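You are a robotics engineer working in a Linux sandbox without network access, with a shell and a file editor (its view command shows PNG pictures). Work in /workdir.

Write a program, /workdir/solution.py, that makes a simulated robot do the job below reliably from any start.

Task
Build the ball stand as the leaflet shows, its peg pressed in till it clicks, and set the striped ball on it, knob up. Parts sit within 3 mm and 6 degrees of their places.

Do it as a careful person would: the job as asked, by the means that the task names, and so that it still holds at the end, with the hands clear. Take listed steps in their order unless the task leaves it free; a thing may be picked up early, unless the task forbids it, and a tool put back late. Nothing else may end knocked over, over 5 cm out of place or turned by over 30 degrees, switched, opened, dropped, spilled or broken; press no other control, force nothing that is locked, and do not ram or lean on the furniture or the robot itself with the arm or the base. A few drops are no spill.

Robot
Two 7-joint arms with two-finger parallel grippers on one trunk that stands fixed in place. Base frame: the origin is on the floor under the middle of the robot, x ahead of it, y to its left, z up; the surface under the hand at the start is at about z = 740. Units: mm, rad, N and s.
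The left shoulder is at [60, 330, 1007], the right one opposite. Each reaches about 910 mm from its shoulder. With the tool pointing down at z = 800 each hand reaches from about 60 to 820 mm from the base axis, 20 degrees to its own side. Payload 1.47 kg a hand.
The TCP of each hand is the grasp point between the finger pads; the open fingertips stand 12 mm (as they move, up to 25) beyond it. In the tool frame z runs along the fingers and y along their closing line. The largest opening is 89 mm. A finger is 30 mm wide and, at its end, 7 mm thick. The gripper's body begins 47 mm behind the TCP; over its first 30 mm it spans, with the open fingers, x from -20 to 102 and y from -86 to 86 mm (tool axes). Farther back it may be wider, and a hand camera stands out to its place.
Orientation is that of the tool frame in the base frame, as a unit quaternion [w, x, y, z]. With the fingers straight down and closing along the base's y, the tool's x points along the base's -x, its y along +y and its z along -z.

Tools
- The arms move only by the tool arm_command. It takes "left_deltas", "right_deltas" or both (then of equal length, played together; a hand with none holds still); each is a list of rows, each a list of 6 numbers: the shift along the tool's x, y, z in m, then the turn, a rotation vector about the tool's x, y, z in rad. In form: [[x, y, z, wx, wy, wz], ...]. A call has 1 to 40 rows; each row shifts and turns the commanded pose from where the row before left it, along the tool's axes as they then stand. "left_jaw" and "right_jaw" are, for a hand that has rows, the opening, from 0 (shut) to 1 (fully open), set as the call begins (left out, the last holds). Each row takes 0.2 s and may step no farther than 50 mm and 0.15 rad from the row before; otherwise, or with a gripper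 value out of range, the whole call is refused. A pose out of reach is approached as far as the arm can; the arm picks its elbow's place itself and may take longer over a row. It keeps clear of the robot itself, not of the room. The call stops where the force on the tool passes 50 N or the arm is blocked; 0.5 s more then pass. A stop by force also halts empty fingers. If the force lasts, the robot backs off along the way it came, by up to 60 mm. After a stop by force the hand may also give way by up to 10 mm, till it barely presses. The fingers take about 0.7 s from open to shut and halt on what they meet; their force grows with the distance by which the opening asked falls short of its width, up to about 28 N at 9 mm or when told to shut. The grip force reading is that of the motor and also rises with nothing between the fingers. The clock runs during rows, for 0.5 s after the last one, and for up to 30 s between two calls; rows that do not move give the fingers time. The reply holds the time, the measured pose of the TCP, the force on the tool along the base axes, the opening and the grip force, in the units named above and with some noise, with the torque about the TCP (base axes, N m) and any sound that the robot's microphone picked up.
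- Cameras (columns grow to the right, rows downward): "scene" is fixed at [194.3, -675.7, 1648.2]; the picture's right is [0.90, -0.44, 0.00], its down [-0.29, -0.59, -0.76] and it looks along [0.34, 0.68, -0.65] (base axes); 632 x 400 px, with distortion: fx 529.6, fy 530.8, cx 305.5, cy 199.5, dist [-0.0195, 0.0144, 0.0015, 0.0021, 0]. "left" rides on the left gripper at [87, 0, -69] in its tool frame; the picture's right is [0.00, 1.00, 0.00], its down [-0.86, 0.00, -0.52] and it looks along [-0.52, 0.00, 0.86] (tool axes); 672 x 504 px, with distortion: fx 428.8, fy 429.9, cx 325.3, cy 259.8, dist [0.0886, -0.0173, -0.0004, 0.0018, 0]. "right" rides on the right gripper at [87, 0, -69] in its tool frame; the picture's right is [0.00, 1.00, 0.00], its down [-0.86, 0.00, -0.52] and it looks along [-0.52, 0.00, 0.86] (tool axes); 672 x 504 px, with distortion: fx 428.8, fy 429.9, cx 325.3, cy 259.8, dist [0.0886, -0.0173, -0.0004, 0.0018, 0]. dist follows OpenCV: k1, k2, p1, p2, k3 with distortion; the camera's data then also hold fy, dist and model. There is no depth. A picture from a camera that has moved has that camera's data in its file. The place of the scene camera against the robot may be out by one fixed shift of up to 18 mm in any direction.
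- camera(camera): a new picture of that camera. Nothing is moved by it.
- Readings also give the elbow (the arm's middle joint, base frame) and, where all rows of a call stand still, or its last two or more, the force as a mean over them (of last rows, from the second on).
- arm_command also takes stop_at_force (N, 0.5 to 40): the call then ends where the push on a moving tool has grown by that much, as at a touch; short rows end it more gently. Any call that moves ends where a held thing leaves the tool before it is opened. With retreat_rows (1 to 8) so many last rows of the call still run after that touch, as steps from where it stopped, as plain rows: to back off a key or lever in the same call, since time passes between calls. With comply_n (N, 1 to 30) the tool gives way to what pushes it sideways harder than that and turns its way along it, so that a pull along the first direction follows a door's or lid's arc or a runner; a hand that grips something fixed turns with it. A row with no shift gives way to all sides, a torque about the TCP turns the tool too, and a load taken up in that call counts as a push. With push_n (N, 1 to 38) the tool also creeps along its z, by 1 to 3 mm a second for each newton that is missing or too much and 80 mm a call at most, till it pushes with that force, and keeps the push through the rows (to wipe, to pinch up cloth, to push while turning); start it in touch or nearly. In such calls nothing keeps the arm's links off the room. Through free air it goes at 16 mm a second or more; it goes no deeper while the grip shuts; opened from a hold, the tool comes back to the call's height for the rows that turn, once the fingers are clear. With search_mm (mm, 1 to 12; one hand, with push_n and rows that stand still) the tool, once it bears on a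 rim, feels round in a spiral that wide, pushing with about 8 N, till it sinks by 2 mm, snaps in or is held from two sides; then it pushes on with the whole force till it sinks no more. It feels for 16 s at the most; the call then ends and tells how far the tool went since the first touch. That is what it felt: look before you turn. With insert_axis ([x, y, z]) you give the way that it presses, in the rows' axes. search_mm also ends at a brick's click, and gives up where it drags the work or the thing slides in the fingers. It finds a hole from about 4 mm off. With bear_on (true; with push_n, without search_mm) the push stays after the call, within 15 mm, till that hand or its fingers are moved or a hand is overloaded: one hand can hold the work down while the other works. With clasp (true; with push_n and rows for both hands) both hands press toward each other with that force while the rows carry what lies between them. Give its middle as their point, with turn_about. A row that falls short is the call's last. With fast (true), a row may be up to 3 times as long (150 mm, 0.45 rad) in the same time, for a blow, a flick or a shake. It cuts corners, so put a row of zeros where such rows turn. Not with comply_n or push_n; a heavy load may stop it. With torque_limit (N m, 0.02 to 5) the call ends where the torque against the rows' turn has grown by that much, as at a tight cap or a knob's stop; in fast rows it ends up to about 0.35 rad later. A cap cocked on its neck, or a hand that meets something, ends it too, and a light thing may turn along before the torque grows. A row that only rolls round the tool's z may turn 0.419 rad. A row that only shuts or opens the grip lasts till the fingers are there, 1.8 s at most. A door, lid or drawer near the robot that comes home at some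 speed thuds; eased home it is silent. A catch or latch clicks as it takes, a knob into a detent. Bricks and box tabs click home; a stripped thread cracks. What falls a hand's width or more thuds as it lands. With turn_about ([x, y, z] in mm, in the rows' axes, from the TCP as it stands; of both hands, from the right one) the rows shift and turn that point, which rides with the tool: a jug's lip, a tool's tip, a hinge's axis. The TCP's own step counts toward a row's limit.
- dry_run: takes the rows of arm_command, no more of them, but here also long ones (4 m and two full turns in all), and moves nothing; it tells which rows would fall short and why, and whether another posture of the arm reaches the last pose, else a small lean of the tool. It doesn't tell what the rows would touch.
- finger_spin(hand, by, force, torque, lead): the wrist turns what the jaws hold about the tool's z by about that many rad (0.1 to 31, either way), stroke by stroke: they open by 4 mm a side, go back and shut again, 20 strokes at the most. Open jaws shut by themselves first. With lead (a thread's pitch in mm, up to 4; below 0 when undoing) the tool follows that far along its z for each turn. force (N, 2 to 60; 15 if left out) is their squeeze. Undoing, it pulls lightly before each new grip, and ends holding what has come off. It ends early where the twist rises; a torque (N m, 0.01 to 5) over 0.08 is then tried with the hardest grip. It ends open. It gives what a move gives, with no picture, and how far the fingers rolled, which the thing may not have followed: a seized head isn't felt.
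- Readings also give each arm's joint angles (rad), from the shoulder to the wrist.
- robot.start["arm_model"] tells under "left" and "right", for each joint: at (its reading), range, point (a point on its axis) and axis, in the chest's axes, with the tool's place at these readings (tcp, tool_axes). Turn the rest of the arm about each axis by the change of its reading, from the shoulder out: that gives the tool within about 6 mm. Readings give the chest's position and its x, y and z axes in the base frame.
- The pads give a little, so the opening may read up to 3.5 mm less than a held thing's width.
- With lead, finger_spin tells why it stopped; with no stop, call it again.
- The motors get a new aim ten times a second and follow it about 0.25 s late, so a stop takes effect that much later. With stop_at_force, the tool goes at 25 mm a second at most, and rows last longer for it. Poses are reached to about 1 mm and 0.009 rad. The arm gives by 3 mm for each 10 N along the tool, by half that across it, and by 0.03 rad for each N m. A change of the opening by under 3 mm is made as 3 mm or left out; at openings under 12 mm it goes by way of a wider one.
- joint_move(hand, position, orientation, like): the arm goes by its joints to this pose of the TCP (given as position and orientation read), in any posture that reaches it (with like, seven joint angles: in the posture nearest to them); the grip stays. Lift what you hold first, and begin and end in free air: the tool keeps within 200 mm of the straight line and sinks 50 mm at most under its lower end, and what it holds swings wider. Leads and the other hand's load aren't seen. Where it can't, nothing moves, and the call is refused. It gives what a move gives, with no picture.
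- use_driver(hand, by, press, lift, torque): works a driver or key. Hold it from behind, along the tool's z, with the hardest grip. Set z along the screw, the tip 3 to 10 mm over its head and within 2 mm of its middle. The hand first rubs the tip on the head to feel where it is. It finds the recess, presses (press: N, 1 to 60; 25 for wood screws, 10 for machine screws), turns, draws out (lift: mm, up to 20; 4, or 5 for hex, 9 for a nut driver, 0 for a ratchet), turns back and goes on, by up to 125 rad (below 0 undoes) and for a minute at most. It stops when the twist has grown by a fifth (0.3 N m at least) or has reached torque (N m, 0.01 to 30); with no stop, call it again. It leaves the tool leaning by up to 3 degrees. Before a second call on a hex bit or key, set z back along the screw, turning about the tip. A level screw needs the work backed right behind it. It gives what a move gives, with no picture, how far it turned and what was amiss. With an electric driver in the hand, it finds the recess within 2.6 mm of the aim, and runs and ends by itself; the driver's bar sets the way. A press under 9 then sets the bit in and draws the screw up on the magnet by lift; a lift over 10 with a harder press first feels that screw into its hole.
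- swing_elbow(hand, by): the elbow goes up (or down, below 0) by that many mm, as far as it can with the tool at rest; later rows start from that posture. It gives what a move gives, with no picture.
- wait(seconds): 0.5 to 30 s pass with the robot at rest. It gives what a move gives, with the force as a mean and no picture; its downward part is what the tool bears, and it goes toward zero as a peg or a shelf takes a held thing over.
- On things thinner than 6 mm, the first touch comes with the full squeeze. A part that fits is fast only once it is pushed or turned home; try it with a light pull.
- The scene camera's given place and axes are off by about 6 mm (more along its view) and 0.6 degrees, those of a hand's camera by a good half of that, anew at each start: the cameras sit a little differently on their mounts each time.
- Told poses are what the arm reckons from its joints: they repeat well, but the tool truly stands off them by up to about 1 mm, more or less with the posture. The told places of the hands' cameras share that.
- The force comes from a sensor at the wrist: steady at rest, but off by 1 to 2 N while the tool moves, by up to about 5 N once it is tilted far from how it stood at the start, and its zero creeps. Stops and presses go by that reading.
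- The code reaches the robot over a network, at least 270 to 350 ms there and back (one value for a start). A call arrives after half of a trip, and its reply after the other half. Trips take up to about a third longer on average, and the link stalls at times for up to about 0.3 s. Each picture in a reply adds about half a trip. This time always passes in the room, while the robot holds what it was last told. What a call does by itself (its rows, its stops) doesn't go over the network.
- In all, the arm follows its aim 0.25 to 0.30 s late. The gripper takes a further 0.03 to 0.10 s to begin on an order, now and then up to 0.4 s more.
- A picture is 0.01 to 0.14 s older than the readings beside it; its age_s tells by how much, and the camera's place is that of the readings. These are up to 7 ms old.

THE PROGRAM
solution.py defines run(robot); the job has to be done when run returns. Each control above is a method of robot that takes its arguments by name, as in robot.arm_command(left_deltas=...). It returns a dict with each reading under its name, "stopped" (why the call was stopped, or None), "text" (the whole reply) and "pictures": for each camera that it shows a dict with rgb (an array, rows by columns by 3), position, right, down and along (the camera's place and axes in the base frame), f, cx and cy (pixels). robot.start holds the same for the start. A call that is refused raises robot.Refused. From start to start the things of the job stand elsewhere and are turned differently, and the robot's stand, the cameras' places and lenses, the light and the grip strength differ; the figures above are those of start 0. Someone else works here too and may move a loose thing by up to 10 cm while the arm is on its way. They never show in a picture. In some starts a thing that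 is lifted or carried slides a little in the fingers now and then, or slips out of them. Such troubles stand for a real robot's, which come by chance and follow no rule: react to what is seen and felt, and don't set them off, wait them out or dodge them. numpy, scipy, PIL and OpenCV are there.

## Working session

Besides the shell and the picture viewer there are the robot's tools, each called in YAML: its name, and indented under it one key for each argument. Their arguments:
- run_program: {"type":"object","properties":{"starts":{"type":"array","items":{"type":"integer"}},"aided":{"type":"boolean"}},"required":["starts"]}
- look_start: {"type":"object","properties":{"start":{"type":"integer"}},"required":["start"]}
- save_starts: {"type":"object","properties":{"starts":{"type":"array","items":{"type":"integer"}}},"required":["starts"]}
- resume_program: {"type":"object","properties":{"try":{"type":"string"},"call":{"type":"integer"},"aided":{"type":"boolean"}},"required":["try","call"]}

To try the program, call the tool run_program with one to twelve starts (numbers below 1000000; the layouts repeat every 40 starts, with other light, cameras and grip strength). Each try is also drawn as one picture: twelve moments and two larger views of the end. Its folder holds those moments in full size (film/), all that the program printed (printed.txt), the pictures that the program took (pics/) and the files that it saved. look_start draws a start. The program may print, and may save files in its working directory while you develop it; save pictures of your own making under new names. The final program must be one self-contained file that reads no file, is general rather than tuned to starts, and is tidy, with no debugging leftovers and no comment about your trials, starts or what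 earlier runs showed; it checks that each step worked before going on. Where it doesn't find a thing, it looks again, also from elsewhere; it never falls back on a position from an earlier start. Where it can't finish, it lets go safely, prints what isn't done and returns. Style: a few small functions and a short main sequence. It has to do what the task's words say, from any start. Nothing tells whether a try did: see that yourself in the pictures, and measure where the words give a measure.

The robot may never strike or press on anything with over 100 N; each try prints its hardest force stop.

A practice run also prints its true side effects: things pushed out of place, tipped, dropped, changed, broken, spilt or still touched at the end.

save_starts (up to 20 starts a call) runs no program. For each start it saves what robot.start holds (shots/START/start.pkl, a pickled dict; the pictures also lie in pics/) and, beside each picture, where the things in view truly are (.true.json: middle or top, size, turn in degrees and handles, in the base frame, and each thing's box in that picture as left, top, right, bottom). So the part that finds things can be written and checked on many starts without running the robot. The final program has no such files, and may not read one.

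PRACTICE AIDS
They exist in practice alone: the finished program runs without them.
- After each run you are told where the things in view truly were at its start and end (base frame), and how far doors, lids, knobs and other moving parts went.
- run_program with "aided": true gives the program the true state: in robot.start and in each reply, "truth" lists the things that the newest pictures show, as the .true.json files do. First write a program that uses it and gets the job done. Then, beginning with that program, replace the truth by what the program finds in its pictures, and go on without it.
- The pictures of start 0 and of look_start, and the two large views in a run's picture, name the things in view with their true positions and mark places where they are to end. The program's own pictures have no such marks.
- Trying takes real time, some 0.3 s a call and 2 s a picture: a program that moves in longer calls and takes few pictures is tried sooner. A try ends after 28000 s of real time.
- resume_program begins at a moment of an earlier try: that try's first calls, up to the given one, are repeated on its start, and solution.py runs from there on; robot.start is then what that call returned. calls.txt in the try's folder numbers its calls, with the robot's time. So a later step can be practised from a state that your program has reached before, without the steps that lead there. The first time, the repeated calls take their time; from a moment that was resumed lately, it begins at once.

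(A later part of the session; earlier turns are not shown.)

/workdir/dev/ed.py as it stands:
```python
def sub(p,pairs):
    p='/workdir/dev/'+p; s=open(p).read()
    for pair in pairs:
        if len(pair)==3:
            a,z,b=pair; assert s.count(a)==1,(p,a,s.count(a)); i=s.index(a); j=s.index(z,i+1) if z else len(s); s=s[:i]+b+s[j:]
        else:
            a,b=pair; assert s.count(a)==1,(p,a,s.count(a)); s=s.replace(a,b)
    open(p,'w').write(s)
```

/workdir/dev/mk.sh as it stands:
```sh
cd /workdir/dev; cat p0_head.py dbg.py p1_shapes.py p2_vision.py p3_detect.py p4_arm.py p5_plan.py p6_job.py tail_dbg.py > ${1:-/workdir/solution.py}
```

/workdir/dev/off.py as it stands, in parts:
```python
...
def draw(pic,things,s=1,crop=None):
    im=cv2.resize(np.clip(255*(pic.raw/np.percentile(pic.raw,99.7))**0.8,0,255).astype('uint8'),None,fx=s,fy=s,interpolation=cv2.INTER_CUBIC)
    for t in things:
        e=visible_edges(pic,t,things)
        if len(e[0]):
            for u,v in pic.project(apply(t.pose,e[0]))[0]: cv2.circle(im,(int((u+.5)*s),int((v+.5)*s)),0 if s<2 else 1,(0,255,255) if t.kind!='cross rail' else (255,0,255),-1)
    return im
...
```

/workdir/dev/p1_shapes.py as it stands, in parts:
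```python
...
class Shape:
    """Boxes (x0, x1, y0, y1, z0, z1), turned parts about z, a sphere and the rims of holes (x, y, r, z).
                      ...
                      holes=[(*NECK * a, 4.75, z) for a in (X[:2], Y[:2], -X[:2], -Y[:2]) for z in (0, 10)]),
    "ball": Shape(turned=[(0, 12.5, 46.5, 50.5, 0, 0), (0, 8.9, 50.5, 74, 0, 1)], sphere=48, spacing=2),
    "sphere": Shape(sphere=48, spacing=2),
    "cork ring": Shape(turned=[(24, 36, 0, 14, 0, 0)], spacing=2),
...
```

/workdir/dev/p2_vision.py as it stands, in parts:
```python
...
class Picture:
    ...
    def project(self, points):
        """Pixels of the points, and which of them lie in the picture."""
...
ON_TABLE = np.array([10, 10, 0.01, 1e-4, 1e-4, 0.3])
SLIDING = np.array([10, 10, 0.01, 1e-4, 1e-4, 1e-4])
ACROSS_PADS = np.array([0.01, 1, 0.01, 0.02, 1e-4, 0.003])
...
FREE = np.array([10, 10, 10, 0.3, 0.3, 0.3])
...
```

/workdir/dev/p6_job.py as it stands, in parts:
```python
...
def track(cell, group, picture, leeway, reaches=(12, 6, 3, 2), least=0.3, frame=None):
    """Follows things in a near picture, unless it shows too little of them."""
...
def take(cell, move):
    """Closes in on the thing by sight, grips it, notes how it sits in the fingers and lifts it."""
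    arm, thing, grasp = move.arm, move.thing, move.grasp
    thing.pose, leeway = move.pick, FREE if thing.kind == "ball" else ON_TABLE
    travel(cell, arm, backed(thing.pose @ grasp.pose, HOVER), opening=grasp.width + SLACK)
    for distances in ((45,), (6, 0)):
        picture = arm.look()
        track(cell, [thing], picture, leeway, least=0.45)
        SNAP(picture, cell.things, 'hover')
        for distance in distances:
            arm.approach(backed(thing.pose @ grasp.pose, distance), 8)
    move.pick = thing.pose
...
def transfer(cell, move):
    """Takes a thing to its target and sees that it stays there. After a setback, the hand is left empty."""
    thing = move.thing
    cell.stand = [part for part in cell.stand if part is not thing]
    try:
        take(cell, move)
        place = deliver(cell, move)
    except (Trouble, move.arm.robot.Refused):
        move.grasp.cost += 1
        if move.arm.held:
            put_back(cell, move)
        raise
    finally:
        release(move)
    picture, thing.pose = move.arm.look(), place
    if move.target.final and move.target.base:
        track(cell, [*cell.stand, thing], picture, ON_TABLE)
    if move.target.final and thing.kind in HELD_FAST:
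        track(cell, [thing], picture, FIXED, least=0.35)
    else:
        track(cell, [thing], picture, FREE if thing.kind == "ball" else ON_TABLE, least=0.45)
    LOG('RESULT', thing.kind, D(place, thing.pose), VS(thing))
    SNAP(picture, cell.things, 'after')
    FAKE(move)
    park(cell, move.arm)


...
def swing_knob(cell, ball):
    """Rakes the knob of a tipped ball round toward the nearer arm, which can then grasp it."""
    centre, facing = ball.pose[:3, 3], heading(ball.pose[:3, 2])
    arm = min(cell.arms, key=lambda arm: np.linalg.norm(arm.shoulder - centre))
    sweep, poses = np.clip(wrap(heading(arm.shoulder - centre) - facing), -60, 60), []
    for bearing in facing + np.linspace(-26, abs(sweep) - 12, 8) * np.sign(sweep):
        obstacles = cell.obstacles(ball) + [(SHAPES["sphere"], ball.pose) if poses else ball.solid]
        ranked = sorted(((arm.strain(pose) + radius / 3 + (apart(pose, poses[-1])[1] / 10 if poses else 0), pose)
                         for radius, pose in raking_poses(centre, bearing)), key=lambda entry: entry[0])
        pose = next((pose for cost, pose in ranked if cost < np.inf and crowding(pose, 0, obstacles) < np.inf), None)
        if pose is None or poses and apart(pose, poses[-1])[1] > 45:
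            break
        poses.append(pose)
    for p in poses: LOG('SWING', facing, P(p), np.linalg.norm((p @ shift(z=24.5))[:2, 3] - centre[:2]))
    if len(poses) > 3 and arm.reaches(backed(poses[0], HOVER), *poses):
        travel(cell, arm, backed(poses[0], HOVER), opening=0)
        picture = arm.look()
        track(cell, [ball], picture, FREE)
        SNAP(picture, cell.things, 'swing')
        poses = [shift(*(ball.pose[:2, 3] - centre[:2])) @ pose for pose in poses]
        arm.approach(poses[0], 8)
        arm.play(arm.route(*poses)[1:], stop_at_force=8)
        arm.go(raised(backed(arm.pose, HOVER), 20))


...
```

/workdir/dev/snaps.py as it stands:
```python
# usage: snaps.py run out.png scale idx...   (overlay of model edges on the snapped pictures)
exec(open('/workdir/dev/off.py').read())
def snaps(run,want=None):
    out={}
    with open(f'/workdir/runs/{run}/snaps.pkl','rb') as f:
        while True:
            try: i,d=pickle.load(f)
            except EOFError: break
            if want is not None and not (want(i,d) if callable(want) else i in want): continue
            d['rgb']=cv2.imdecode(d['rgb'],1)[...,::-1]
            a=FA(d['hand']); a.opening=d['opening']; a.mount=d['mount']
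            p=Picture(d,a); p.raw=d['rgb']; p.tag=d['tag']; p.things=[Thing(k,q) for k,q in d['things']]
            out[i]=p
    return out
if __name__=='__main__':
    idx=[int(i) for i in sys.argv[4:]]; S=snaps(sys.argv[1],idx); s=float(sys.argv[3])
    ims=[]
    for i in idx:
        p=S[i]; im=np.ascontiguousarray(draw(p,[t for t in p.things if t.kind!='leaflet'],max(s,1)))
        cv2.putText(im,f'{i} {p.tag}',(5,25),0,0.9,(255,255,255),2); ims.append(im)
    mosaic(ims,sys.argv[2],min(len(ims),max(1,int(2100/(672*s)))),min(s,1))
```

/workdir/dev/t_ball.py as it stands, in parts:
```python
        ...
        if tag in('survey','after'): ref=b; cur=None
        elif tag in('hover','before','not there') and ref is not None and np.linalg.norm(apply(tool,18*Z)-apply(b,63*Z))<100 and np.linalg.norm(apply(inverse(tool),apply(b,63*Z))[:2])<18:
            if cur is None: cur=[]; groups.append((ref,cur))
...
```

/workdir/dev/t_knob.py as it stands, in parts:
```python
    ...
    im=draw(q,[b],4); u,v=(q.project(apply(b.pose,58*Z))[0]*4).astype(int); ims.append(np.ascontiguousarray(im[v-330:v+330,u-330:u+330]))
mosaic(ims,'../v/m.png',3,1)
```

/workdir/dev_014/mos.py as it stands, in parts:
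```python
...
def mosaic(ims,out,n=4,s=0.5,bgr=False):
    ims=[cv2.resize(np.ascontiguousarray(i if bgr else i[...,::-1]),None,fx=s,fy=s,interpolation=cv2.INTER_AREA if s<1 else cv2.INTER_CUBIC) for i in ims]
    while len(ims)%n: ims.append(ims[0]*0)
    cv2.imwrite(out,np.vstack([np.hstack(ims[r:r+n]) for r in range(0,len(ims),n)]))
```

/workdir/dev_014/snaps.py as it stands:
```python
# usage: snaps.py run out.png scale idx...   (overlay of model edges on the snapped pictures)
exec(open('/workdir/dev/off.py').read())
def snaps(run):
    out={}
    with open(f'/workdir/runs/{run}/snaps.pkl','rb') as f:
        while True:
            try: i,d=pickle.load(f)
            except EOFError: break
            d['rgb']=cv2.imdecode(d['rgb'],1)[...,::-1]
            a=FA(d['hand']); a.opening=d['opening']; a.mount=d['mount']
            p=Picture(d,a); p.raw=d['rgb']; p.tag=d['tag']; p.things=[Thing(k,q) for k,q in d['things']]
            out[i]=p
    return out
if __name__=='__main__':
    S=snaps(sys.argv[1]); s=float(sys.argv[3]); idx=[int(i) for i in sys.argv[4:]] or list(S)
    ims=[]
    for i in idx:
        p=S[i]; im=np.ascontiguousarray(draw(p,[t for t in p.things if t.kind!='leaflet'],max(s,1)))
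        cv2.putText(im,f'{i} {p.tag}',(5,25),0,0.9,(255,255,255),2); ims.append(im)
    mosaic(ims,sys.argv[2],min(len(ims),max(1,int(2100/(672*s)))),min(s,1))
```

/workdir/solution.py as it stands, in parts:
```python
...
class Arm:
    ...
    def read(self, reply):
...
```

```bash
cd /workdir/dev; cat > e2.py <<'EOF'
from ed import sub
sub('p1_shapes.py',[
('''    "ball": Shape(turned=[(0, 12.5, 46.5, 50.5, 0, 0), (0, 8.9, 50.5, 74, 0, 1)], sphere=48, spacing=2),
''','''    "ball": Shape(turned=[(0, 12.2, 46.6, 49.5, 0, 0), (0, 6, 49.5, 55, 0, 0), (0, 8.9, 55, 74, 1.2, 1.6)],
                  sphere=48, spacing=2),
''')])
sub('p2_vision.py',[
('''SLIDING = ''','''ROLLING = np.array([10, 10, 0.01, 0.3, 0.3, 0.3])
SLIDING = ''')])
sub('p6_job.py',[
('move.pick, FREE if thing.kind == "ball"','move.pick, ROLLING if thing.kind == "ball"'),
('picture, FREE if thing.kind == "ball" else ON_TABLE, least=0.45','picture, ROLLING if thing.kind == "ball" else ON_TABLE, least=0.45'),
('track(cell, [ball], picture, FREE)','track(cell, [ball], picture, ROLLING)'),
])
sub('dbg.py',[('> 3300','> 6000')])
EOF
python e2.py; sh mk.sh; python -c "import ast;ast.parse(open('/workdir/solution.py').read())"
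```

```text
(no output)
```

run_program:
  starts: [176,151,191,202,204,207,211,215,219,223,230,235]
  aided: true

```text
start 176: the program ran to its end; ended at 728 s after 370 calls; force stops 0; side effects: none; picture: runs/026_start176/film.png
truly, at the start (base frame, mm): lower rail middle [572.0, -17.0, 752.0], turned 146.0 degrees; cross rail middle [645.0, 96.0, 752.0], turned 161.0 degrees; slotted post middle [656.0, 160.0, 782.0], turned -31.0 degrees; slotted post middle [651.0, 217.0, 782.0], turned -93.0 degrees; slotted post middle [740.0, 193.0, 782.0], turned -99.0 degrees; slotted post middle [609.0, 227.0, 782.0], turned 38.0 degrees; top ring middle [873.0, -186.0, 745.0], turned 0.0 degrees; striped ball middle [741.0, -166.0, 801.0], turned 17.0 degrees; locking peg middle [542.0, -104.0, 748.0], turned -147.0 degrees; peg block middle [625.0, -155.0, 752.0], turned -90.0 degrees
truly, at the end (base frame, mm): lower rail middle [436.0, 9.0, 752.0], turned -135.0 degrees; cross rail middle [436.0, 9.0, 752.0], turned 135.0 degrees; slotted post middle [398.0, 47.0, 782.0], turned -45.0 degrees; slotted post middle [474.0, 47.0, 782.0], turned 45.0 degrees; slotted post middle [474.0, -29.0, 782.0], turned -45.0 degrees; top ring middle [437.0, 9.0, 819.0], turned -45.0 degrees; striped ball middle [437.0, 9.0, 869.0], turned 17.0 degrees; cork ring middle [675.0, -315.0, 747.0], turned -90.0 degrees
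The stand is built and the ball sits on it.

start 151: the program ran to its end; ended at 740 s after 356 calls; force stops 0; side effects: none; picture: runs/026_start151/film.png
truly, at the start (base frame, mm): lower rail middle [628.0, -2.0, 752.0], turned 168.0 degrees; cross rail middle [686.0, 105.0, 752.0], turned -163.0 degrees; slotted post middle [543.0, 163.0, 782.0], turned -34.0 degrees; slotted post middle [682.0, 190.0, 782.0], turned -119.0 degrees; slotted post middle [502.0, 135.0, 782.0], turned -94.0 degrees; slotted post middle [616.0, 254.0, 782.0], turned -4.0 degrees; top ring middle [755.0, -142.0, 745.0], turned 80.0 degrees; striped ball middle [677.0, -320.0, 781.0], turned -137.0 degrees; locking peg middle [492.0, 0.0, 748.0], turned 66.0 degrees; peg block middle [525.0, -155.0, 752.0], turned -90.0 degrees; cork ring middle [575.0, -315.0, 747.0], turned -90.0 degrees; leaflet middle [907.0, 225.0, 873.0], turned -93.0 degrees
truly, at the end (base frame, mm): lower rail middle [382.0, 239.0, 752.0], turned -135.0 degrees; cross rail middle [382.0, 239.0, 752.0], turned 135.0 degrees; slotted post middle [420.0, 278.0, 782.0], turned 45.0 degrees; slotted post middle [344.0, 201.0, 782.0], turned -135.0 degrees; slotted post middle [421.0, 201.0, 782.0], turned -44.0 degrees; top ring middle [383.0, 240.0, 819.0], turned 135.0 degrees; striped ball middle [383.0, 240.0, 869.0], turned -112.0 degrees; cork ring middle [575.0, -315.0, 747.0], turned -90.0 degrees; peg block middle [525.0, -155.0, 752.0], turned -90.0 degrees
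The stand is built and the ball sits on it.

start 191: the program ran to its end; ended at 932 s after 437 calls; force stops 0; side effects: none; picture: runs/026_start191/film.png
truly, at the start (base frame, mm): lower rail middle [628.0, -2.0, 752.0], turned 168.0 degrees; cross rail middle [686.0, 106.0, 752.0], turned -163.0 degrees; slotted post middle [543.0, 163.0, 782.0], turned -34.0 degrees; slotted post middle [682.0, 191.0, 782.0], turned -119.0 degrees; slotted post middle [502.0, 136.0, 782.0], turned -94.0 degrees; slotted post middle [616.0, 254.0, 782.0], turned -4.0 degrees; top ring middle [756.0, -141.0, 745.0], turned 80.0 degrees; striped ball middle [677.0, -320.0, 781.0], turned -137.0 degrees; locking peg middle [492.0, 1.0, 748.0], turned 66.0 degrees; peg block middle [525.0, -155.0, 752.0], turned -90.0 degrees; cork ring middle [575.0, -315.0, 747.0], turned -90.0 degrees
truly, at the end (base frame, mm): lower rail middle [384.0, 239.0, 752.0], turned -136.0 degrees; cross rail middle [384.0, 239.0, 752.0], turned 134.0 degrees; slotted post middle [346.0, 278.0, 782.0], turned -46.0 degrees; slotted post middle [422.0, 200.0, 782.0], turned 134.0 degrees; slotted post middle [422.0, 277.0, 782.0], turned 44.0 degrees; top ring middle [385.0, 239.0, 819.0], turned 134.0 degrees; striped ball middle [384.0, 239.0, 869.0], turned -126.0 degrees; peg block middle [525.0, -155.0, 752.0], turned -90.0 degrees
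Setback: the peg is not where it should be.
The stand is built and the ball sits on it.

start 202: the program ran to its end; ended at 724 s after 348 calls; force stops 0; side effects: none; picture: runs/026_start202/film.png
truly, at the start (base frame, mm): lower rail middle [561.0, -73.0, 752.0], turned -92.0 degrees; cross rail middle [445.0, -89.0, 752.0], turned -5.0 degrees; slotted post middle [475.0, -24.0, 782.0], turned 1.0 degrees; slotted post middle [539.0, 34.0, 782.0], turned -113.0 degrees; slotted post middle [657.0, 107.0, 782.0], turned -101.0 degrees; slotted post middle [619.0, 35.0, 782.0], turned -38.0 degrees; top ring middle [811.0, -189.0, 745.0], turned -157.0 degrees; striped ball middle [809.0, -183.0, 799.0], turned -52.0 degrees; locking peg middle [422.0, -159.0, 748.0], turned -15.0 degrees; peg block middle [525.0, -255.0, 752.0], turned -90.0 degrees; cork ring middle [575.0, -415.0, 747.0], turned -90.0 degrees; leaflet middle [846.0, 182.0, 873.0], turned -103.0 degrees
truly, at the end (base frame, mm): lower rail middle [401.0, 119.0, 752.0], turned 45.0 degrees; cross rail middle [401.0, 119.0, 752.0], turned -45.0 degrees; slotted post middle [439.0, 80.0, 782.0], turned -45.0 degrees; slotted post middle [363.0, 157.0, 782.0], turned -45.0 degrees; slotted post middle [439.0, 157.0, 782.0], turned 45.0 degrees; top ring middle [401.0, 119.0, 819.0], turned -135.0 degrees; striped ball middle [401.0, 119.0, 869.0], turned -146.0 degrees; cork ring middle [575.0, -415.0, 747.0], turned -90.0 degrees; peg block middle [525.0, -255.0, 752.0], turned -90.0 degrees
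The stand is built and the ball sits on it.

start 204: the program ran to its end; ended at 725 s after 348 calls; force stops 0; side effects: none; picture: runs/026_start204/film.png
truly, at the start (base frame, mm): lower rail middle [475.0, -119.0, 752.0], turned -121.0 degrees; cross rail middle [565.0, 233.0, 752.0], turned 92.0 degrees; slotted post middle [612.0, 119.0, 782.0], turned 22.0 degrees; slotted post middle [617.0, 199.0, 782.0], turned -80.0 degrees; slotted post middle [672.0, 133.0, 782.0], turned -87.0 degrees; slotted post middle [567.0, 103.0, 782.0], turned -6.0 degrees; top ring middle [643.0, -21.0, 745.0], turned 90.0 degrees; striped ball middle [745.0, -230.0, 801.0], turned -23.0 degrees; locking peg middle [640.0, -162.0, 748.0], turned 70.0 degrees; peg block middle [575.0, -205.0, 752.0], turned -90.0 degrees; cream ball middle [468.0, 904.0, 791.0], turned 0.0 degrees; yellow ball middle [536.0, 904.0, 791.0], turned 0.0 degrees; blue ball middle [604.0, 904.0, 791.0], turned 0.0 degrees; cork ring middle [625.0, -365.0, 747.0], turned -90.0 degrees; red ball middle [536.0, 976.0, 791.0], turned 0.0 degrees; red ball middle [672.0, 904.0, 791.0], turned 0.0 degrees
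truly, at the end (base frame, mm): lower rail middle [428.0, -6.0, 752.0], turned -47.0 degrees; cross rail middle [428.0, -6.0, 752.0], turned -137.0 degrees; slotted post middle [465.0, -45.0, 782.0], turned -47.0 degrees; slotted post middle [467.0, 31.0, 782.0], turned 43.0 degrees; top ring middle [429.0, -6.0, 819.0], turned -47.0 degrees; striped ball middle [428.0, -6.0, 869.0], turned -83.0 degrees; cork ring middle [625.0, -365.0, 747.0], turned -90.0 degrees; peg block middle [575.0, -205.0, 752.0], turned -90.0 degrees
The stand is built and the ball sits on it.

start 207: the program ran to its end; ended at 866 s after 403 calls; force stops 0; side effects: none; picture: runs/026_start207/film.png
truly, at the start (base frame, mm): lower rail middle [603.0, 57.0, 752.0], turned -10.0 degrees; cross rail middle [470.0, 363.0, 752.0], turned 40.0 degrees; slotted post middle [545.0, 182.0, 782.0], turned -30.0 degrees; slotted post middle [573.0, 353.0, 782.0], turned -108.0 degrees; slotted post middle [559.0, 224.0, 782.0], turned -71.0 degrees; slotted post middle [626.0, 271.0, 782.0], turned -28.0 degrees; top ring middle [737.0, -161.0, 745.0], turned 108.0 degrees; striped ball middle [449.0, 80.0, 801.0], turned -103.0 degrees; locking peg middle [594.0, 123.0, 748.0], turned -163.0 degrees; peg block middle [525.0, -55.0, 752.0], turned -90.0 degrees; cork ring middle [575.0, -215.0, 747.0], turned -90.0 degrees; leaflet middle [826.0, 326.0, 873.0], turned -102.0 degrees
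truly, at the end (base frame, mm): lower rail middle [381.0, -174.0, 752.0], turned -134.0 degrees; cross rail middle [381.0, -174.0, 752.0], turned -45.0 degrees; slotted post middle [343.0, -212.0, 782.0], turned -134.0 degrees; slotted post middle [419.0, -212.0, 782.0], turned 136.0 degrees; slotted post middle [418.0, -135.0, 782.0], turned -134.0 degrees; top ring middle [382.0, -174.0, 819.0], turned 46.0 degrees; striped ball middle [382.0, -174.0, 869.0], turned -144.0 degrees; cork ring middle [575.0, -215.0, 747.0], turned -90.0 degrees
Setback: the peg slipped out of the fingers.
The stand is built and the ball sits on it.

start 211: the program ran to its end; ended at 709 s after 337 calls; force stops 0; side effects: none; picture: runs/026_start211/film.png
truly, at the start (base frame, mm): lower rail middle [548.0, 120.0, 752.0], turned -165.0 degrees; cross rail middle [607.0, -9.0, 752.0], turned 15.0 degrees; slotted post middle [570.0, 48.0, 782.0], turned 3.0 degrees; slotted post middle [450.0, 263.0, 782.0], turned -122.0 degrees; slotted post middle [668.0, 70.0, 782.0], turned -82.0 degrees; slotted post middle [676.0, 232.0, 782.0], turned -18.0 degrees; top ring middle [711.0, -161.0, 745.0], turned -63.0 degrees; striped ball middle [628.0, -359.0, 809.0], turned -103.0 degrees; locking peg middle [435.0, -167.0, 748.0], turned 22.0 degrees; peg block middle [525.0, -155.0, 752.0], turned -90.0 degrees; cork ring middle [628.0, -359.0, 747.0], turned -103.0 degrees
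truly, at the end (base frame, mm): lower rail middle [393.0, 29.0, 752.0], turned 136.0 degrees; cross rail middle [393.0, 29.0, 752.0], turned -134.0 degrees; slotted post middle [430.0, 68.0, 782.0], turned 46.0 degrees; slotted post middle [354.0, 67.0, 782.0], turned 135.0 degrees; slotted post middle [355.0, -10.0, 782.0], turned -135.0 degrees; top ring middle [393.0, 30.0, 819.0], turned -135.0 degrees; striped ball middle [393.0, 30.0, 869.0], turned -44.0 degrees; peg block middle [525.0, -155.0, 752.0], turned -90.0 degrees
The stand is built and the ball sits on it.

start 215: the program ran to its end; ended at 797 s after 379 calls; force stops 0; side effects: none; picture: runs/026_start215/film.png
truly, at the start (base frame, mm): lower rail middle [639.0, 366.0, 752.0], turned -145.0 degrees; cross rail middle [690.0, 192.0, 752.0], turned 76.0 degrees; slotted post middle [463.0, 91.0, 782.0], turned 7.0 degrees; slotted post middle [459.0, 151.0, 782.0], turned -110.0 degrees; slotted post middle [623.0, 196.0, 782.0], turned -78.0 degrees; slotted post middle [576.0, 169.0, 782.0], turned 13.0 degrees; top ring middle [694.0, -198.0, 745.0], turned -99.0 degrees; striped ball middle [671.0, -60.0, 801.0], turned 99.0 degrees; locking peg middle [393.0, 85.0, 748.0], turned -35.0 degrees; peg block middle [525.0, -155.0, 752.0], turned -90.0 degrees; cork ring middle [575.0, -315.0, 747.0], turned -90.0 degrees
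truly, at the end (base frame, mm): lower rail middle [381.0, -73.0, 752.0], turned 44.0 degrees; cross rail middle [382.0, -73.0, 752.0], turned 134.0 degrees; slotted post middle [420.0, -112.0, 782.0], turned -46.0 degrees; top ring middle [382.0, -73.0, 819.0], turned -46.0 degrees; peg block middle [525.0, -155.0, 752.0], turned -90.0 degrees
Setback: the peg is not where it should be.
The stand is built and the ball sits on it.

start 219: the program ran to its end; ended at 791 s after 371 calls; force stops 0; side effects: none; picture: runs/026_start219/film.png
truly, at the start (base frame, mm): lower rail middle [521.0, 136.0, 752.0], turned -179.0 degrees; cross rail middle [633.0, -39.0, 752.0], turned 89.0 degrees; slotted post middle [593.0, 69.0, 782.0], turned -28.0 degrees; slotted post middle [579.0, 225.0, 782.0], turned -70.0 degrees; slotted post middle [523.0, 181.0, 782.0], turned -110.0 degrees; slotted post middle [620.0, 189.0, 782.0], turned 4.0 degrees; top ring middle [799.0, -233.0, 745.0], turned 127.0 degrees; striped ball middle [401.0, -293.0, 801.0], turned 99.0 degrees; locking peg middle [487.0, 58.0, 748.0], turned -180.0 degrees; peg block middle [525.0, -155.0, 752.0], turned -90.0 degrees; cork ring middle [575.0, -315.0, 747.0], turned -90.0 degrees
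truly, at the end (base frame, mm): lower rail middle [380.0, -60.0, 752.0], turned 45.0 degrees; cross rail middle [380.0, -60.0, 752.0], turned -45.0 degrees; slotted post middle [419.0, -98.0, 782.0], turned -45.0 degrees; slotted post middle [342.0, -22.0, 782.0], turned -45.0 degrees; slotted post middle [342.0, -98.0, 782.0], turned 45.0 degrees; slotted post middle [419.0, -22.0, 782.0], turned 44.0 degrees; top ring middle [382.0, -60.0, 819.0], turned 45.0 degrees; striped ball middle [382.0, -60.0, 869.0], turned 113.0 degrees; cork ring middle [575.0, -315.0, 747.0], turned -90.0 degrees; peg block middle [525.0, -155.0, 752.0], turned -90.0 degrees
Setback: the lower rail slipped out of the fingers.
The stand is built and the ball sits on it.

start 223: the program ran to its end; ended at 847 s after 401 calls; force stops 0; side effects: none; picture: runs/026_start223/film.png
truly, at the start (base frame, mm): lower rail middle [532.0, 63.0, 752.0], turned -6.0 degrees; cross rail middle [745.0, 270.0, 752.0], turned 106.0 degrees; slotted post middle [512.0, 234.0, 782.0], turned -23.0 degrees; slotted post middle [687.0, 322.0, 782.0], turned -90.0 degrees; slotted post middle [683.0, 179.0, 782.0], turned -71.0 degrees; slotted post middle [674.0, 243.0, 782.0], turned 3.0 degrees; top ring middle [700.0, -135.0, 745.0], turned -96.0 degrees; striped ball middle [736.0, -146.0, 811.0], turned -110.0 degrees; locking peg middle [579.0, -12.0, 748.0], turned 5.0 degrees; peg block middle [525.0, -105.0, 752.0], turned -90.0 degrees; cork ring middle [575.0, -265.0, 747.0], turned -90.0 degrees
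truly, at the end (base frame, mm): lower rail middle [411.0, 41.0, 752.0], turned 44.0 degrees; cross rail middle [411.0, 41.0, 752.0], turned 134.0 degrees; slotted post middle [373.0, 3.0, 782.0], turned -136.0 degrees; slotted post middle [373.0, 79.0, 782.0], turned -46.0 degrees; slotted post middle [448.0, 2.0, 782.0], turned -45.0 degrees; top ring middle [411.0, 41.0, 819.0], turned -45.0 degrees; striped ball middle [411.0, 41.0, 869.0], turned -94.0 degrees; cork ring middle [575.0, -265.0, 747.0], turned -90.0 degrees
Setback: the peg is not where it should be.
The stand is built and the ball sits on it.

start 230: the program ran to its end; ended at 834 s after 385 calls; force stops 0; side effects: none; picture: runs/026_start230/film.png
truly, at the start (base frame, mm): lower rail middle [574.0, 42.0, 752.0], turned -160.0 degrees; cross rail middle [620.0, 356.0, 752.0], turned -7.0 degrees; slotted post middle [553.0, 125.0, 782.0], turned 22.0 degrees; slotted post middle [528.0, 177.0, 782.0], turned -100.0 degrees; slotted post middle [645.0, 140.0, 782.0], turned -114.0 degrees; slotted post middle [716.0, 211.0, 782.0], turned -11.0 degrees; top ring middle [782.0, -57.0, 745.0], turned -29.0 degrees; striped ball middle [746.0, -282.0, 809.0], turned -102.0 degrees; locking peg middle [603.0, -166.0, 748.0], turned 26.0 degrees; peg block middle [575.0, -105.0, 752.0], turned -90.0 degrees
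truly, at the end (base frame, mm): lower rail middle [429.0, 5.0, 752.0], turned -135.0 degrees; cross rail middle [429.0, 5.0, 752.0], turned -45.0 degrees; slotted post middle [391.0, 43.0, 782.0], turned -45.0 degrees; slotted post middle [467.0, -33.0, 782.0], turned -45.0 degrees; slotted post middle [466.0, 44.0, 782.0], turned 45.0 degrees; top ring middle [429.0, 5.0, 819.0], turned -45.0 degrees; striped ball middle [429.0, 5.0, 869.0], turned -147.0 degrees
The stand is built and the ball sits on it.

start 235: the program ran to its end; ended at 659 s after 309 calls; force stops 0; side effects: none; picture: runs/026_start235/film.png
truly, at the start (base frame, mm): lower rail middle [533.0, 55.0, 752.0], turned -64.0 degrees; cross rail middle [551.0, 369.0, 752.0], turned 29.0 degrees; slotted post middle [612.0, 121.0, 782.0], turned 29.0 degrees; slotted post middle [522.0, 205.0, 782.0], turned -73.0 degrees; slotted post middle [669.0, 158.0, 782.0], turned -75.0 degrees; slotted post middle [633.0, 223.0, 782.0], turned 0.0 degrees; top ring middle [760.0, -94.0, 745.0], turned -93.0 degrees; striped ball middle [586.0, -123.0, 785.0], turned -81.0 degrees; locking peg middle [450.0, -176.0, 748.0], turned 112.0 degrees; leaflet middle [851.0, 236.0, 873.0], turned -89.0 degrees; peg block middle [525.0, -155.0, 752.0], turned -90.0 degrees; cork ring middle [575.0, -315.0, 747.0], turned -90.0 degrees
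truly, at the end (base frame, mm): lower rail middle [453.0, 8.0, 752.0], turned 45.0 degrees; cross rail middle [453.0, 8.0, 752.0], turned -45.0 degrees; slotted post middle [415.0, -30.0, 782.0], turned -135.0 degrees; slotted post middle [415.0, 46.0, 782.0], turned -45.0 degrees; slotted post middle [492.0, -30.0, 782.0], turned -45.0 degrees; slotted post middle [491.0, 46.0, 782.0], turned 45.0 degrees; top ring middle [454.0, 8.0, 819.0], turned -45.0 degrees; striped ball middle [454.0, 8.0, 869.0], turned -31.0 degrees; locking peg middle [453.0, 8.0, 762.0], turned 43.0 degrees; cork ring middle [575.0, -315.0, 747.0], turned -90.0 degrees; peg block middle [525.0, -155.0, 752.0], turned -90.0 degrees
The stand is built and the ball sits on it.
```

```bash
cd /workdir; python dev/ends.py 026 v/m.png; for s in 191 215 223; do echo == $s; grep -B14 "TROUBLE" runs/026_start$s/log.txt | grep -v -E "picture" | cut -c1-190; grep "THING peg" runs/026_start$s/log.txt | cut -c1-160; done
```

```text
== 191
 812   call l 262.0 [443.4   7.  847.7] err [ 0.5 -0.5 -0.3 -0.  -0.   0. ] F [-0.3, -0.3, 0.3] open 32.5 0.1   
 814 track ['peg'] 0.83 [ 0.    4.17 -0.85  0.19  0.   -0.  ] | vs truth [-0.4  0.6 -0. ] yaw 4.7 tilt 90.0/91.0
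 814 RESULT peg [ 0.    4.17 -0.85  0.19  0.   -0.  ] | vs truth [-0.4  0.6 -0. ] yaw 4.7 tilt 90.0/91.0
 818   call l 266.8 [ 428.   480.1 1029.8] err [-2.  -0.1  0.2 -0.1 -0.3 -0. ] F [0.1, -0.4, -0.1] open 88.9 0.0   
 820 MOVE peg left final cost 15.8 [460. -16. 748.] tilt 90 lean 50 -> [381. 239. 754.] tilt 0 lean 40
 826   call l 275.0 [391.1  56.  818.5] err [-0.7 -1.8  2.4  0.3  0.   0.2] F [-0.4, 0.0, 0.2] open 31.7 0.0   
 827 track ['peg'] 0.73 [ 0.    0.34 -0.43 -0.08  0.   -0.  ] | vs truth [-0.3  0.  -0. ] yaw 3.1 tilt 90.0/91.0
 829   call l 278.1 [408.   36.5 798. ] err [-0.1 -0.5 -0.1  0.1 -0.1  0.1] F [-0.3, 0.0, 0.1] open 31.7 0.0 8  
 831 track ['peg'] 0.02 [ 0. -0.  0. -0. -0. -0.] | vs truth [71.7 72.  -0. ] yaw -9.9 tilt 90.0/91.0
 832   call l 280.7 [408.   36.6 798.1] err [ 0.  -0.3 -0.1  0.1 -0.1  0.1] F [-0.3, 0.1, 0.3] open 31.7 0.0   
 834   call l 282.4 [364.3  79.6 849.6] err [ 0.1  0.4 -0.1 -0.   0.   0. ] F [0.1, 0.0, -0.2] open 31.7 0.0   
 834 TROUBLE the peg is not where it should be
 582 THING peg [484.6  -14.82 748.  ] yaw -113.8 tilt 90.0 new | vs truth [-0.4 -0.2  0. ] yaw 0.2 tilt 90.0/91.0
 973 THING peg [361.19 -66.99 748.  ] yaw 146.5 tilt 90.0 new | vs truth [-0.5 -0.4  0. ] yaw -0.5 tilt 90.0/91.0
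1635 THING peg [383.99 239.21 745.04] yaw 134.3 tilt 0.0  | vs truth [-0.   0.2  0.1] yaw -1.7 tilt 0.0/0.0
== 215
 743 held 0.64 | vs truth [-1.4 -0.  -0.2] yaw -25.3 tilt 90.0/91.0
 746   call r 250.2 [522.8  -9.1 778.3] err [-0.3  1.1 -0.3 -0.2 -0.  -0.3] F [-0.5, 0.2, 0.3] open 16.0 27.9 15  
 748 adopt peg 0.65 0.68 0.66 [-0.   -0.    0.14  0.    1.01 -0.  ]
 748 track ['peg'] 0.65 [ 0.   -0.01 -0.   -0.01  0.    0.  ] | vs truth [-0.9  1.  -0.6] yaw -26.9 tilt 90.0/91.0
 748 held 0.65 | vs truth [-0.9  1.  -0.6] yaw -26.9 tilt 90.0/91.0
 749   call r 252.1 [522.7  -7.6 774.6] err [ 0.7 -0.1 -0.6 -0.2 -0.  -0.2] F [-0.3, 0.3, 0.1] open 16.0 27.7 15  
 751   call r 253.3 [522.5  -8.7 770.5] err [-0.2  0.6 -0.  -0.2 -0.  -0.2] F [-0.1, 0.3, 0.1] open 16.0 27.7 15  
 753   call r 254.9 [522.6  -8.2 768.1] err [ 0.2  0.3 -9.6 -0.2 -0.  -0.2] F [-0.4, 0.1, 0.7] open 16.0 27.8 4 stopped in row 4 (right hand): touch 
 753 SEAT peg 0 0.13 [ 0.24  0.29 -0.13 -0.2  -0.02 -0.21]
 754   call r 256.9 [522.6  -8.2 768.1] err [ 0.   0.   0.  -0.2 -0.  -0.2] F [-0.6, 0.1, 0.2] open 32.4 0.0   
 755   call r 258.6 [521.7  -7.2 848.3] err [-0.1 -1.1 -0.2 -0.4  0.1  0. ] F [-0.3, 0.2, 0.1] open 32.4 0.1   
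 757 track ['peg'] 0.4 [ 0.    1.13  0.03 11.84  0.    0.  ] | vs truth [ 1.5 -1.2 -0. ] yaw -15.3 tilt 90.0/91.0
 757 TROUBLE the peg is not where it should be
 537 THING peg [377.86  95.64 748.  ] yaw 147.4 tilt 90.0 new | vs truth [-1.1  0.9 -0. ] yaw 2.4 tilt 90.0/91.0
 873 THING peg [539.01  15.91 748.  ] yaw 45.0 tilt 90.0 new | vs truth [-0.   0.8  0. ] yaw -1.0 tilt 90.0/91.0
1401 THING peg [381.72 -72.17 745.05] yaw 134.3 tilt 0.0  | vs truth [0.7 0.8 0.1] yaw -38.7 tilt 0.0/0.0
== 223
 772 adopt peg 0.59 0.36 8.25 [-0.79  0.04 -0.28  0.   14.52  0.01]
 772 adopt peg 0.59 0.43 5.16 [  4.59   0.18   1.73   0.01 -13.16  -0.01]
 772 adopt peg 0.59 0.41 5.08 [  4.83   0.2    1.06   0.01 -12.09  -0.01]
 772 adopt peg 0.59 0.11 13.35 [ 13.09   0.08   2.26   0.01 -14.91  -0.01]
 772 track ['peg'] 0.58 [-0.    0.02 -0.   -0.01  0.   -0.  ] | vs truth [-0.1 -1.4  0.1] yaw 28.3 tilt 90.0/91.0
 772 held 0.59 | vs truth [-0.1 -1.4  0.1] yaw 28.3 tilt 90.0/91.0
 775   call r 257.0 [559.7  31.3 774. ] err [-0.5 -0.2  0.1  0.1  0.   0.2] F [-0.5, -0.1, -0.3] open 16.0 26.1 15  
 776   call r 258.2 [560.1  31.7 771. ] err [-0.1  0.2 -0.4  0.1  0.   0.2] F [-0.5, -0.1, -0.4] open 16.0 25.8 15  
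 779   call r 259.9 [560.1  32.4 768. ] err [ 0.6  0.2 -9.   0.1  0.   0.2] F [-0.4, 0.0, 0.0] open 16.0 26.2 4 stopped in row 4 (right hand): touch 
 779 SEAT peg 0 -0.11 [0.65 0.24 0.11 0.1  0.01 0.24]
 780   call r 262.0 [560.1  32.4 768. ] err [0.  0.  0.  0.1 0.  0.2] F [-0.5, -0.1, -0.2] open 31.6 0.0   
 782   call r 263.7 [559.8  31.9 848.4] err [-0.7 -0.4 -0.4 -0.   0.  -0. ] F [-0.6, -0.2, -0.4] open 31.6 0.1   
 783 track ['peg'] 0.37 [  0.    -2.07   1.37 -14.37   0.    -0.  ] | vs truth [ 2.8 -1.1 -0. ] yaw 16.7 tilt 90.0/91.0
 783 TROUBLE the peg is not where it should be
 553 THING peg [562.02 -14.68 748.01] yaw -163.5 tilt 90.0 new | vs truth [ 0.1 -1.2  0. ] yaw 11.5 tilt 90.0/91.0
 930 THING peg [554.77   4.23 748.  ] yaw -91.2 tilt 90.0 new | vs truth [-0.1 -0.7  0. ] yaw -0.2 tilt 90.0/91.0
1517 THING peg [410.3   40.23 745.03] yaw 134.0 tilt 0.0  | vs truth [-0.7 -0.8  0.1] yaw 41.0 tilt 0.0/0.0
```

View /workdir/v/m.png

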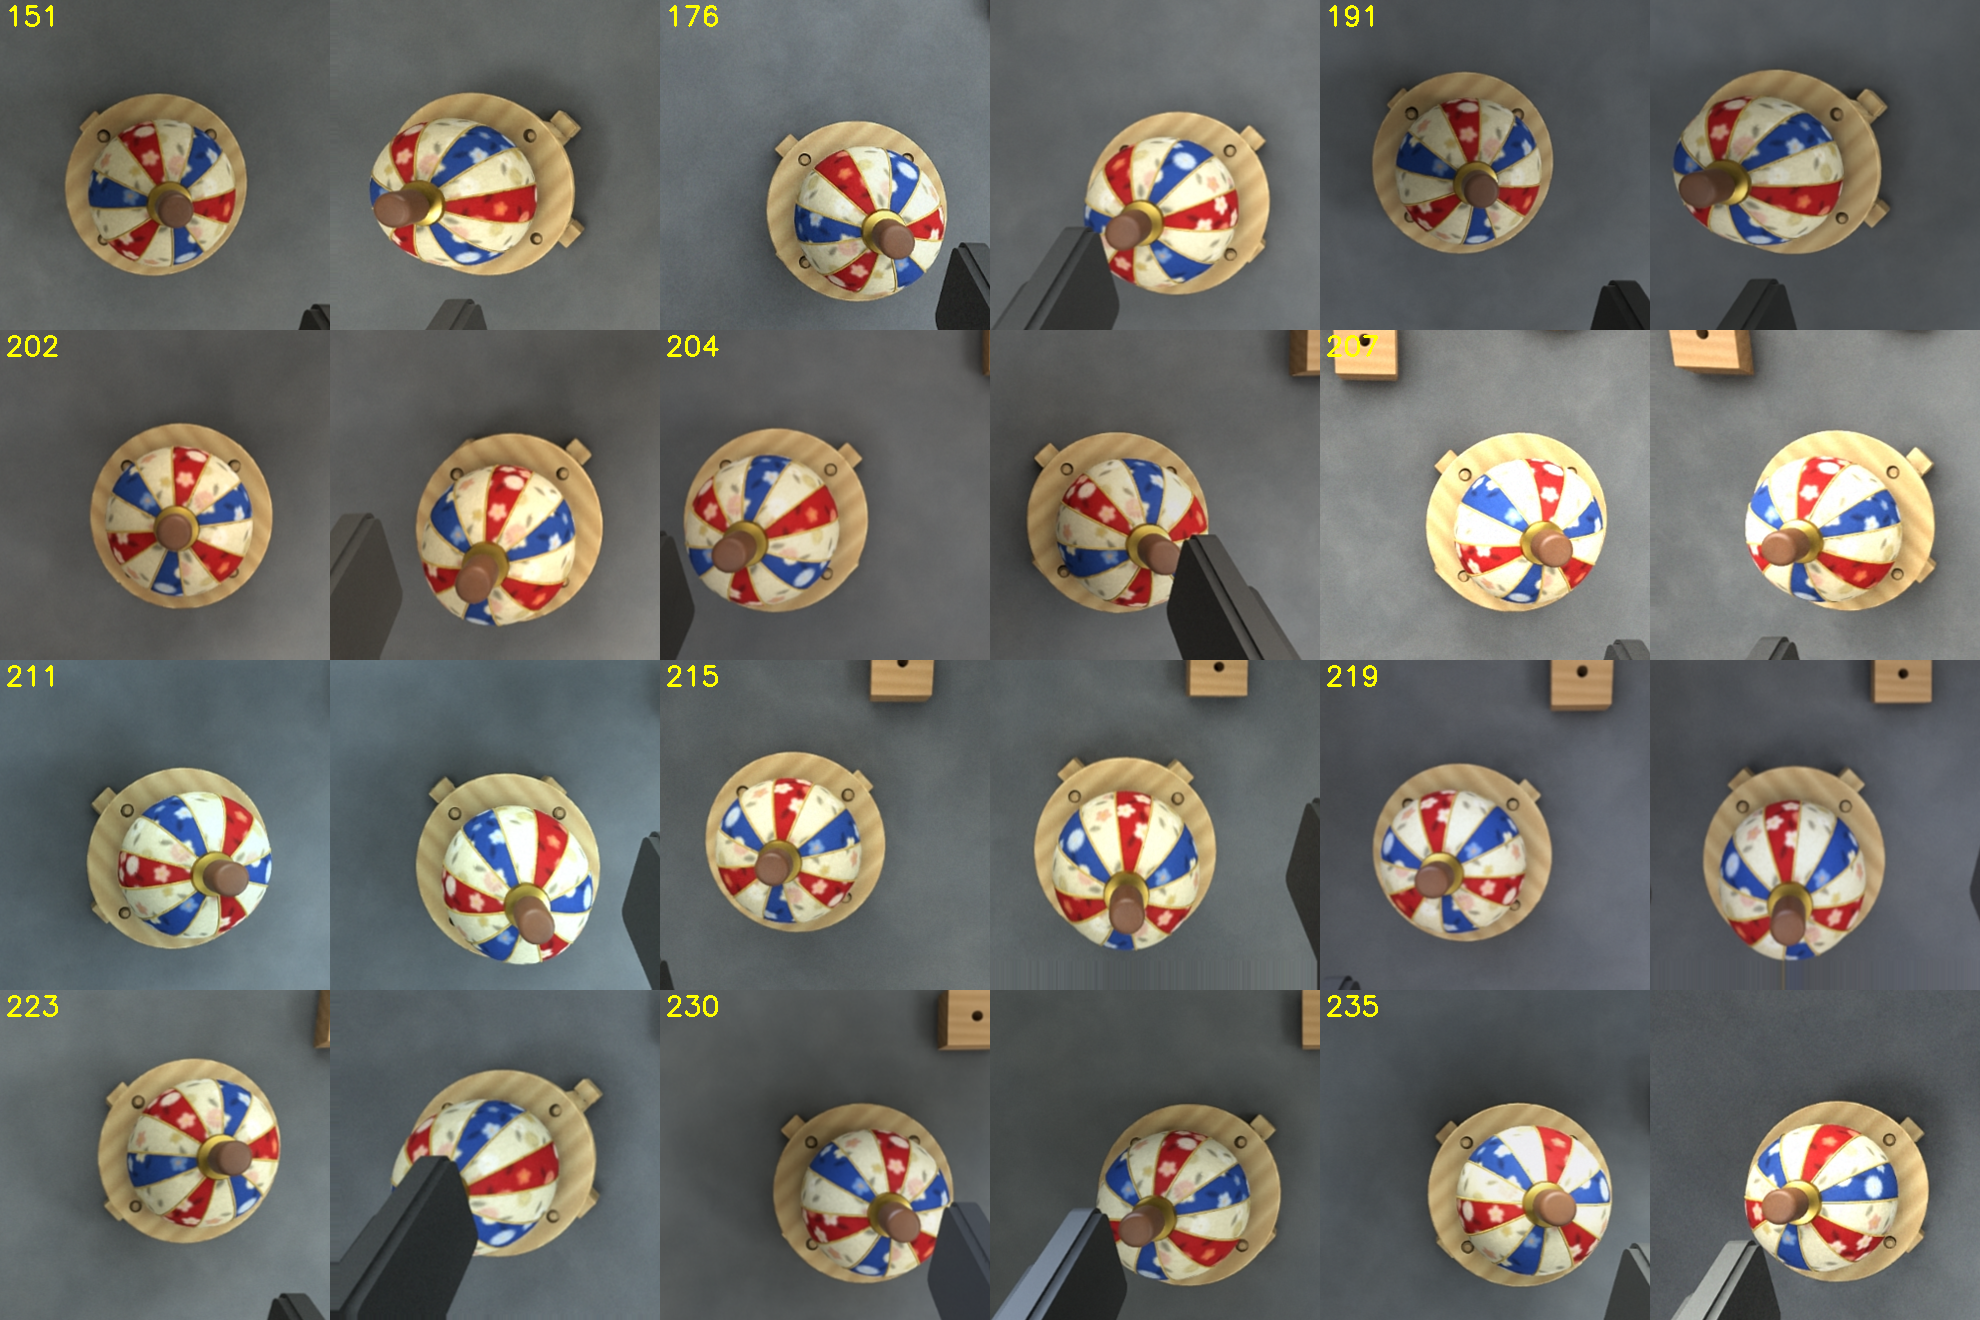

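```bash
cd /workdir/dev; python - <<'EOF'
exec(open('snaps.py').read().split("if __name__")[0])
ims=[]
for run in ('026_start215','026_start223'):
    S=snaps(run,lambda i,d:d['tag']!='survey' and i<50)
    k=[i for i,p in S.items() if p.tag=='not there'][0]
    for i in (k-4,k-3,k-1,k):
        p=S[i]; peg=[t for t in p.things if t.kind=='peg'][0]
        im=draw(p,[peg],2); u,v=(p.project(peg.middle)[0]*2).astype(int); im=np.pad(im,((300,300),(300,300),(0,0)))
        im=np.ascontiguousarray(im[v+60:v+540,u+60:u+540]); cv2.putText(im,f'{run[-3:]} {i} {p.tag}',(5,25),0,0.9,(255,255,255),2); ims.append(im)
mosaic(ims,'../v/m.png',4,1)
EOF
grep -A22 "MOVE peg" ../runs/026_start215/log.txt | grep -v adopt | head -24 | cut -c1-180
```

```text
 718 MOVE peg right stop cost 2.5 [378.  96. 748.] tilt 90 lean 0 -> [542.  12. 748.] tilt 90 lean 0
 723   call r 231.1 [403.1  79.1 847.7] err [-2.2  0.8  0.4  0.1 -0.3  0.1] F [-0.5, 0.0, 0.1] open 31.6 0.1   
 724 picture 34
 725 track ['peg'] 0.85 [ 0.   -0.63  0.71  0.43  0.    0.  ] | vs truth [-1.  -0.2 -0. ] yaw 0.6 tilt 90.0/91.0
 726   call r 234.1 [402.3  78.5 812.5] err [-1.2  0.7  0.6 -0.  -0.1 -0.2] F [-0.5, 0.1, 0.3] open 31.6 0.0 8  
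 728 picture 35
 728 track ['peg'] 0.85 [ 0.    0.22  0.18 -0.09  0.   -0.  ] | vs truth [-0.7 -0.1 -0. ] yaw 0.3 tilt 90.0/91.0
 729   call r 237.2 [402.7  78.2 773.8] err [-1.5  0.5  0.3 -0.  -0.1 -0.1] F [-0.4, 0.1, 0.2] open 31.6 0.1 8  
 730   call r 238.5 [401.8  78.7 768.4] err [-0.5  0.3 -0.3 -0.  -0.1 -0.1] F [-0.5, 0.2, 0.3] open 31.6 0.0 8  
 732 picture 36
 732 track ['peg'] 0.65 [0.   0.03 0.26 0.13 0.   0.  ] | vs truth [-0.5 -0.2 -0. ] yaw 0.0 tilt 90.0/91.0
 733   call r 241.0 [402.   78.6 768. ] err [-0.2  0.1 -0.2 -0.  -0.1 -0.1] F [-0.3, -0.1, 0.4] open 16.0 28.2   
 735 picture 37
 735 track ['peg'] 0.56 [ 0.   -0.19  0.16  0.    0.    0.  ] | vs truth [-0.2 -0.1 -0. ] yaw -29.8 tilt 90.0/91.0
 735 track ['peg'] 0.56 [ 0.   -0.   -0.    0.01  0.    0.  ] | vs truth [-0.2 -0.1 -0. ] yaw -29.8 tilt 90.0/91.0
 735 hold [ 0.25 -0.19 -0.13  0.    0.11  0.01]
 737   call r 242.8 [402.3  78.8 798.2] err [-0.1  0.2 -0.2 -0.1 -0.2 -0. ] F [-0.4, 0.2, 0.1] open 16.0 27.4   
 742   call r 247.6 [523.   -8.4 803.6] err [ 0.3  0.8 -0.6 -0.4  0.  -0.1] F [-0.5, 0.2, -0.1] open 16.0 28.2   
 743 picture 38
 743 track ['peg'] 0.64 [ 0.   -0.07  0.   -0.    0.    0.  ] | vs truth [-1.4 -0.  -0.2] yaw -25.3 tilt 90.0/91.0
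 743 held 0.64 | vs truth [-1.4 -0.  -0.2] yaw -25.3 tilt 90.0/91.0
 746   call r 250.2 [522.8  -9.1 778.3] err [-0.3  1.1 -0.3 -0.2 -0.  -0.3] F [-0.5, 0.2, 0.3] open 16.0 27.9 15  
--
 874 MOVE peg left final cost 16.2 [539.  16. 748.] tilt 90 lean 50 -> [380. -70. 754.] tilt 0 lean 40
```

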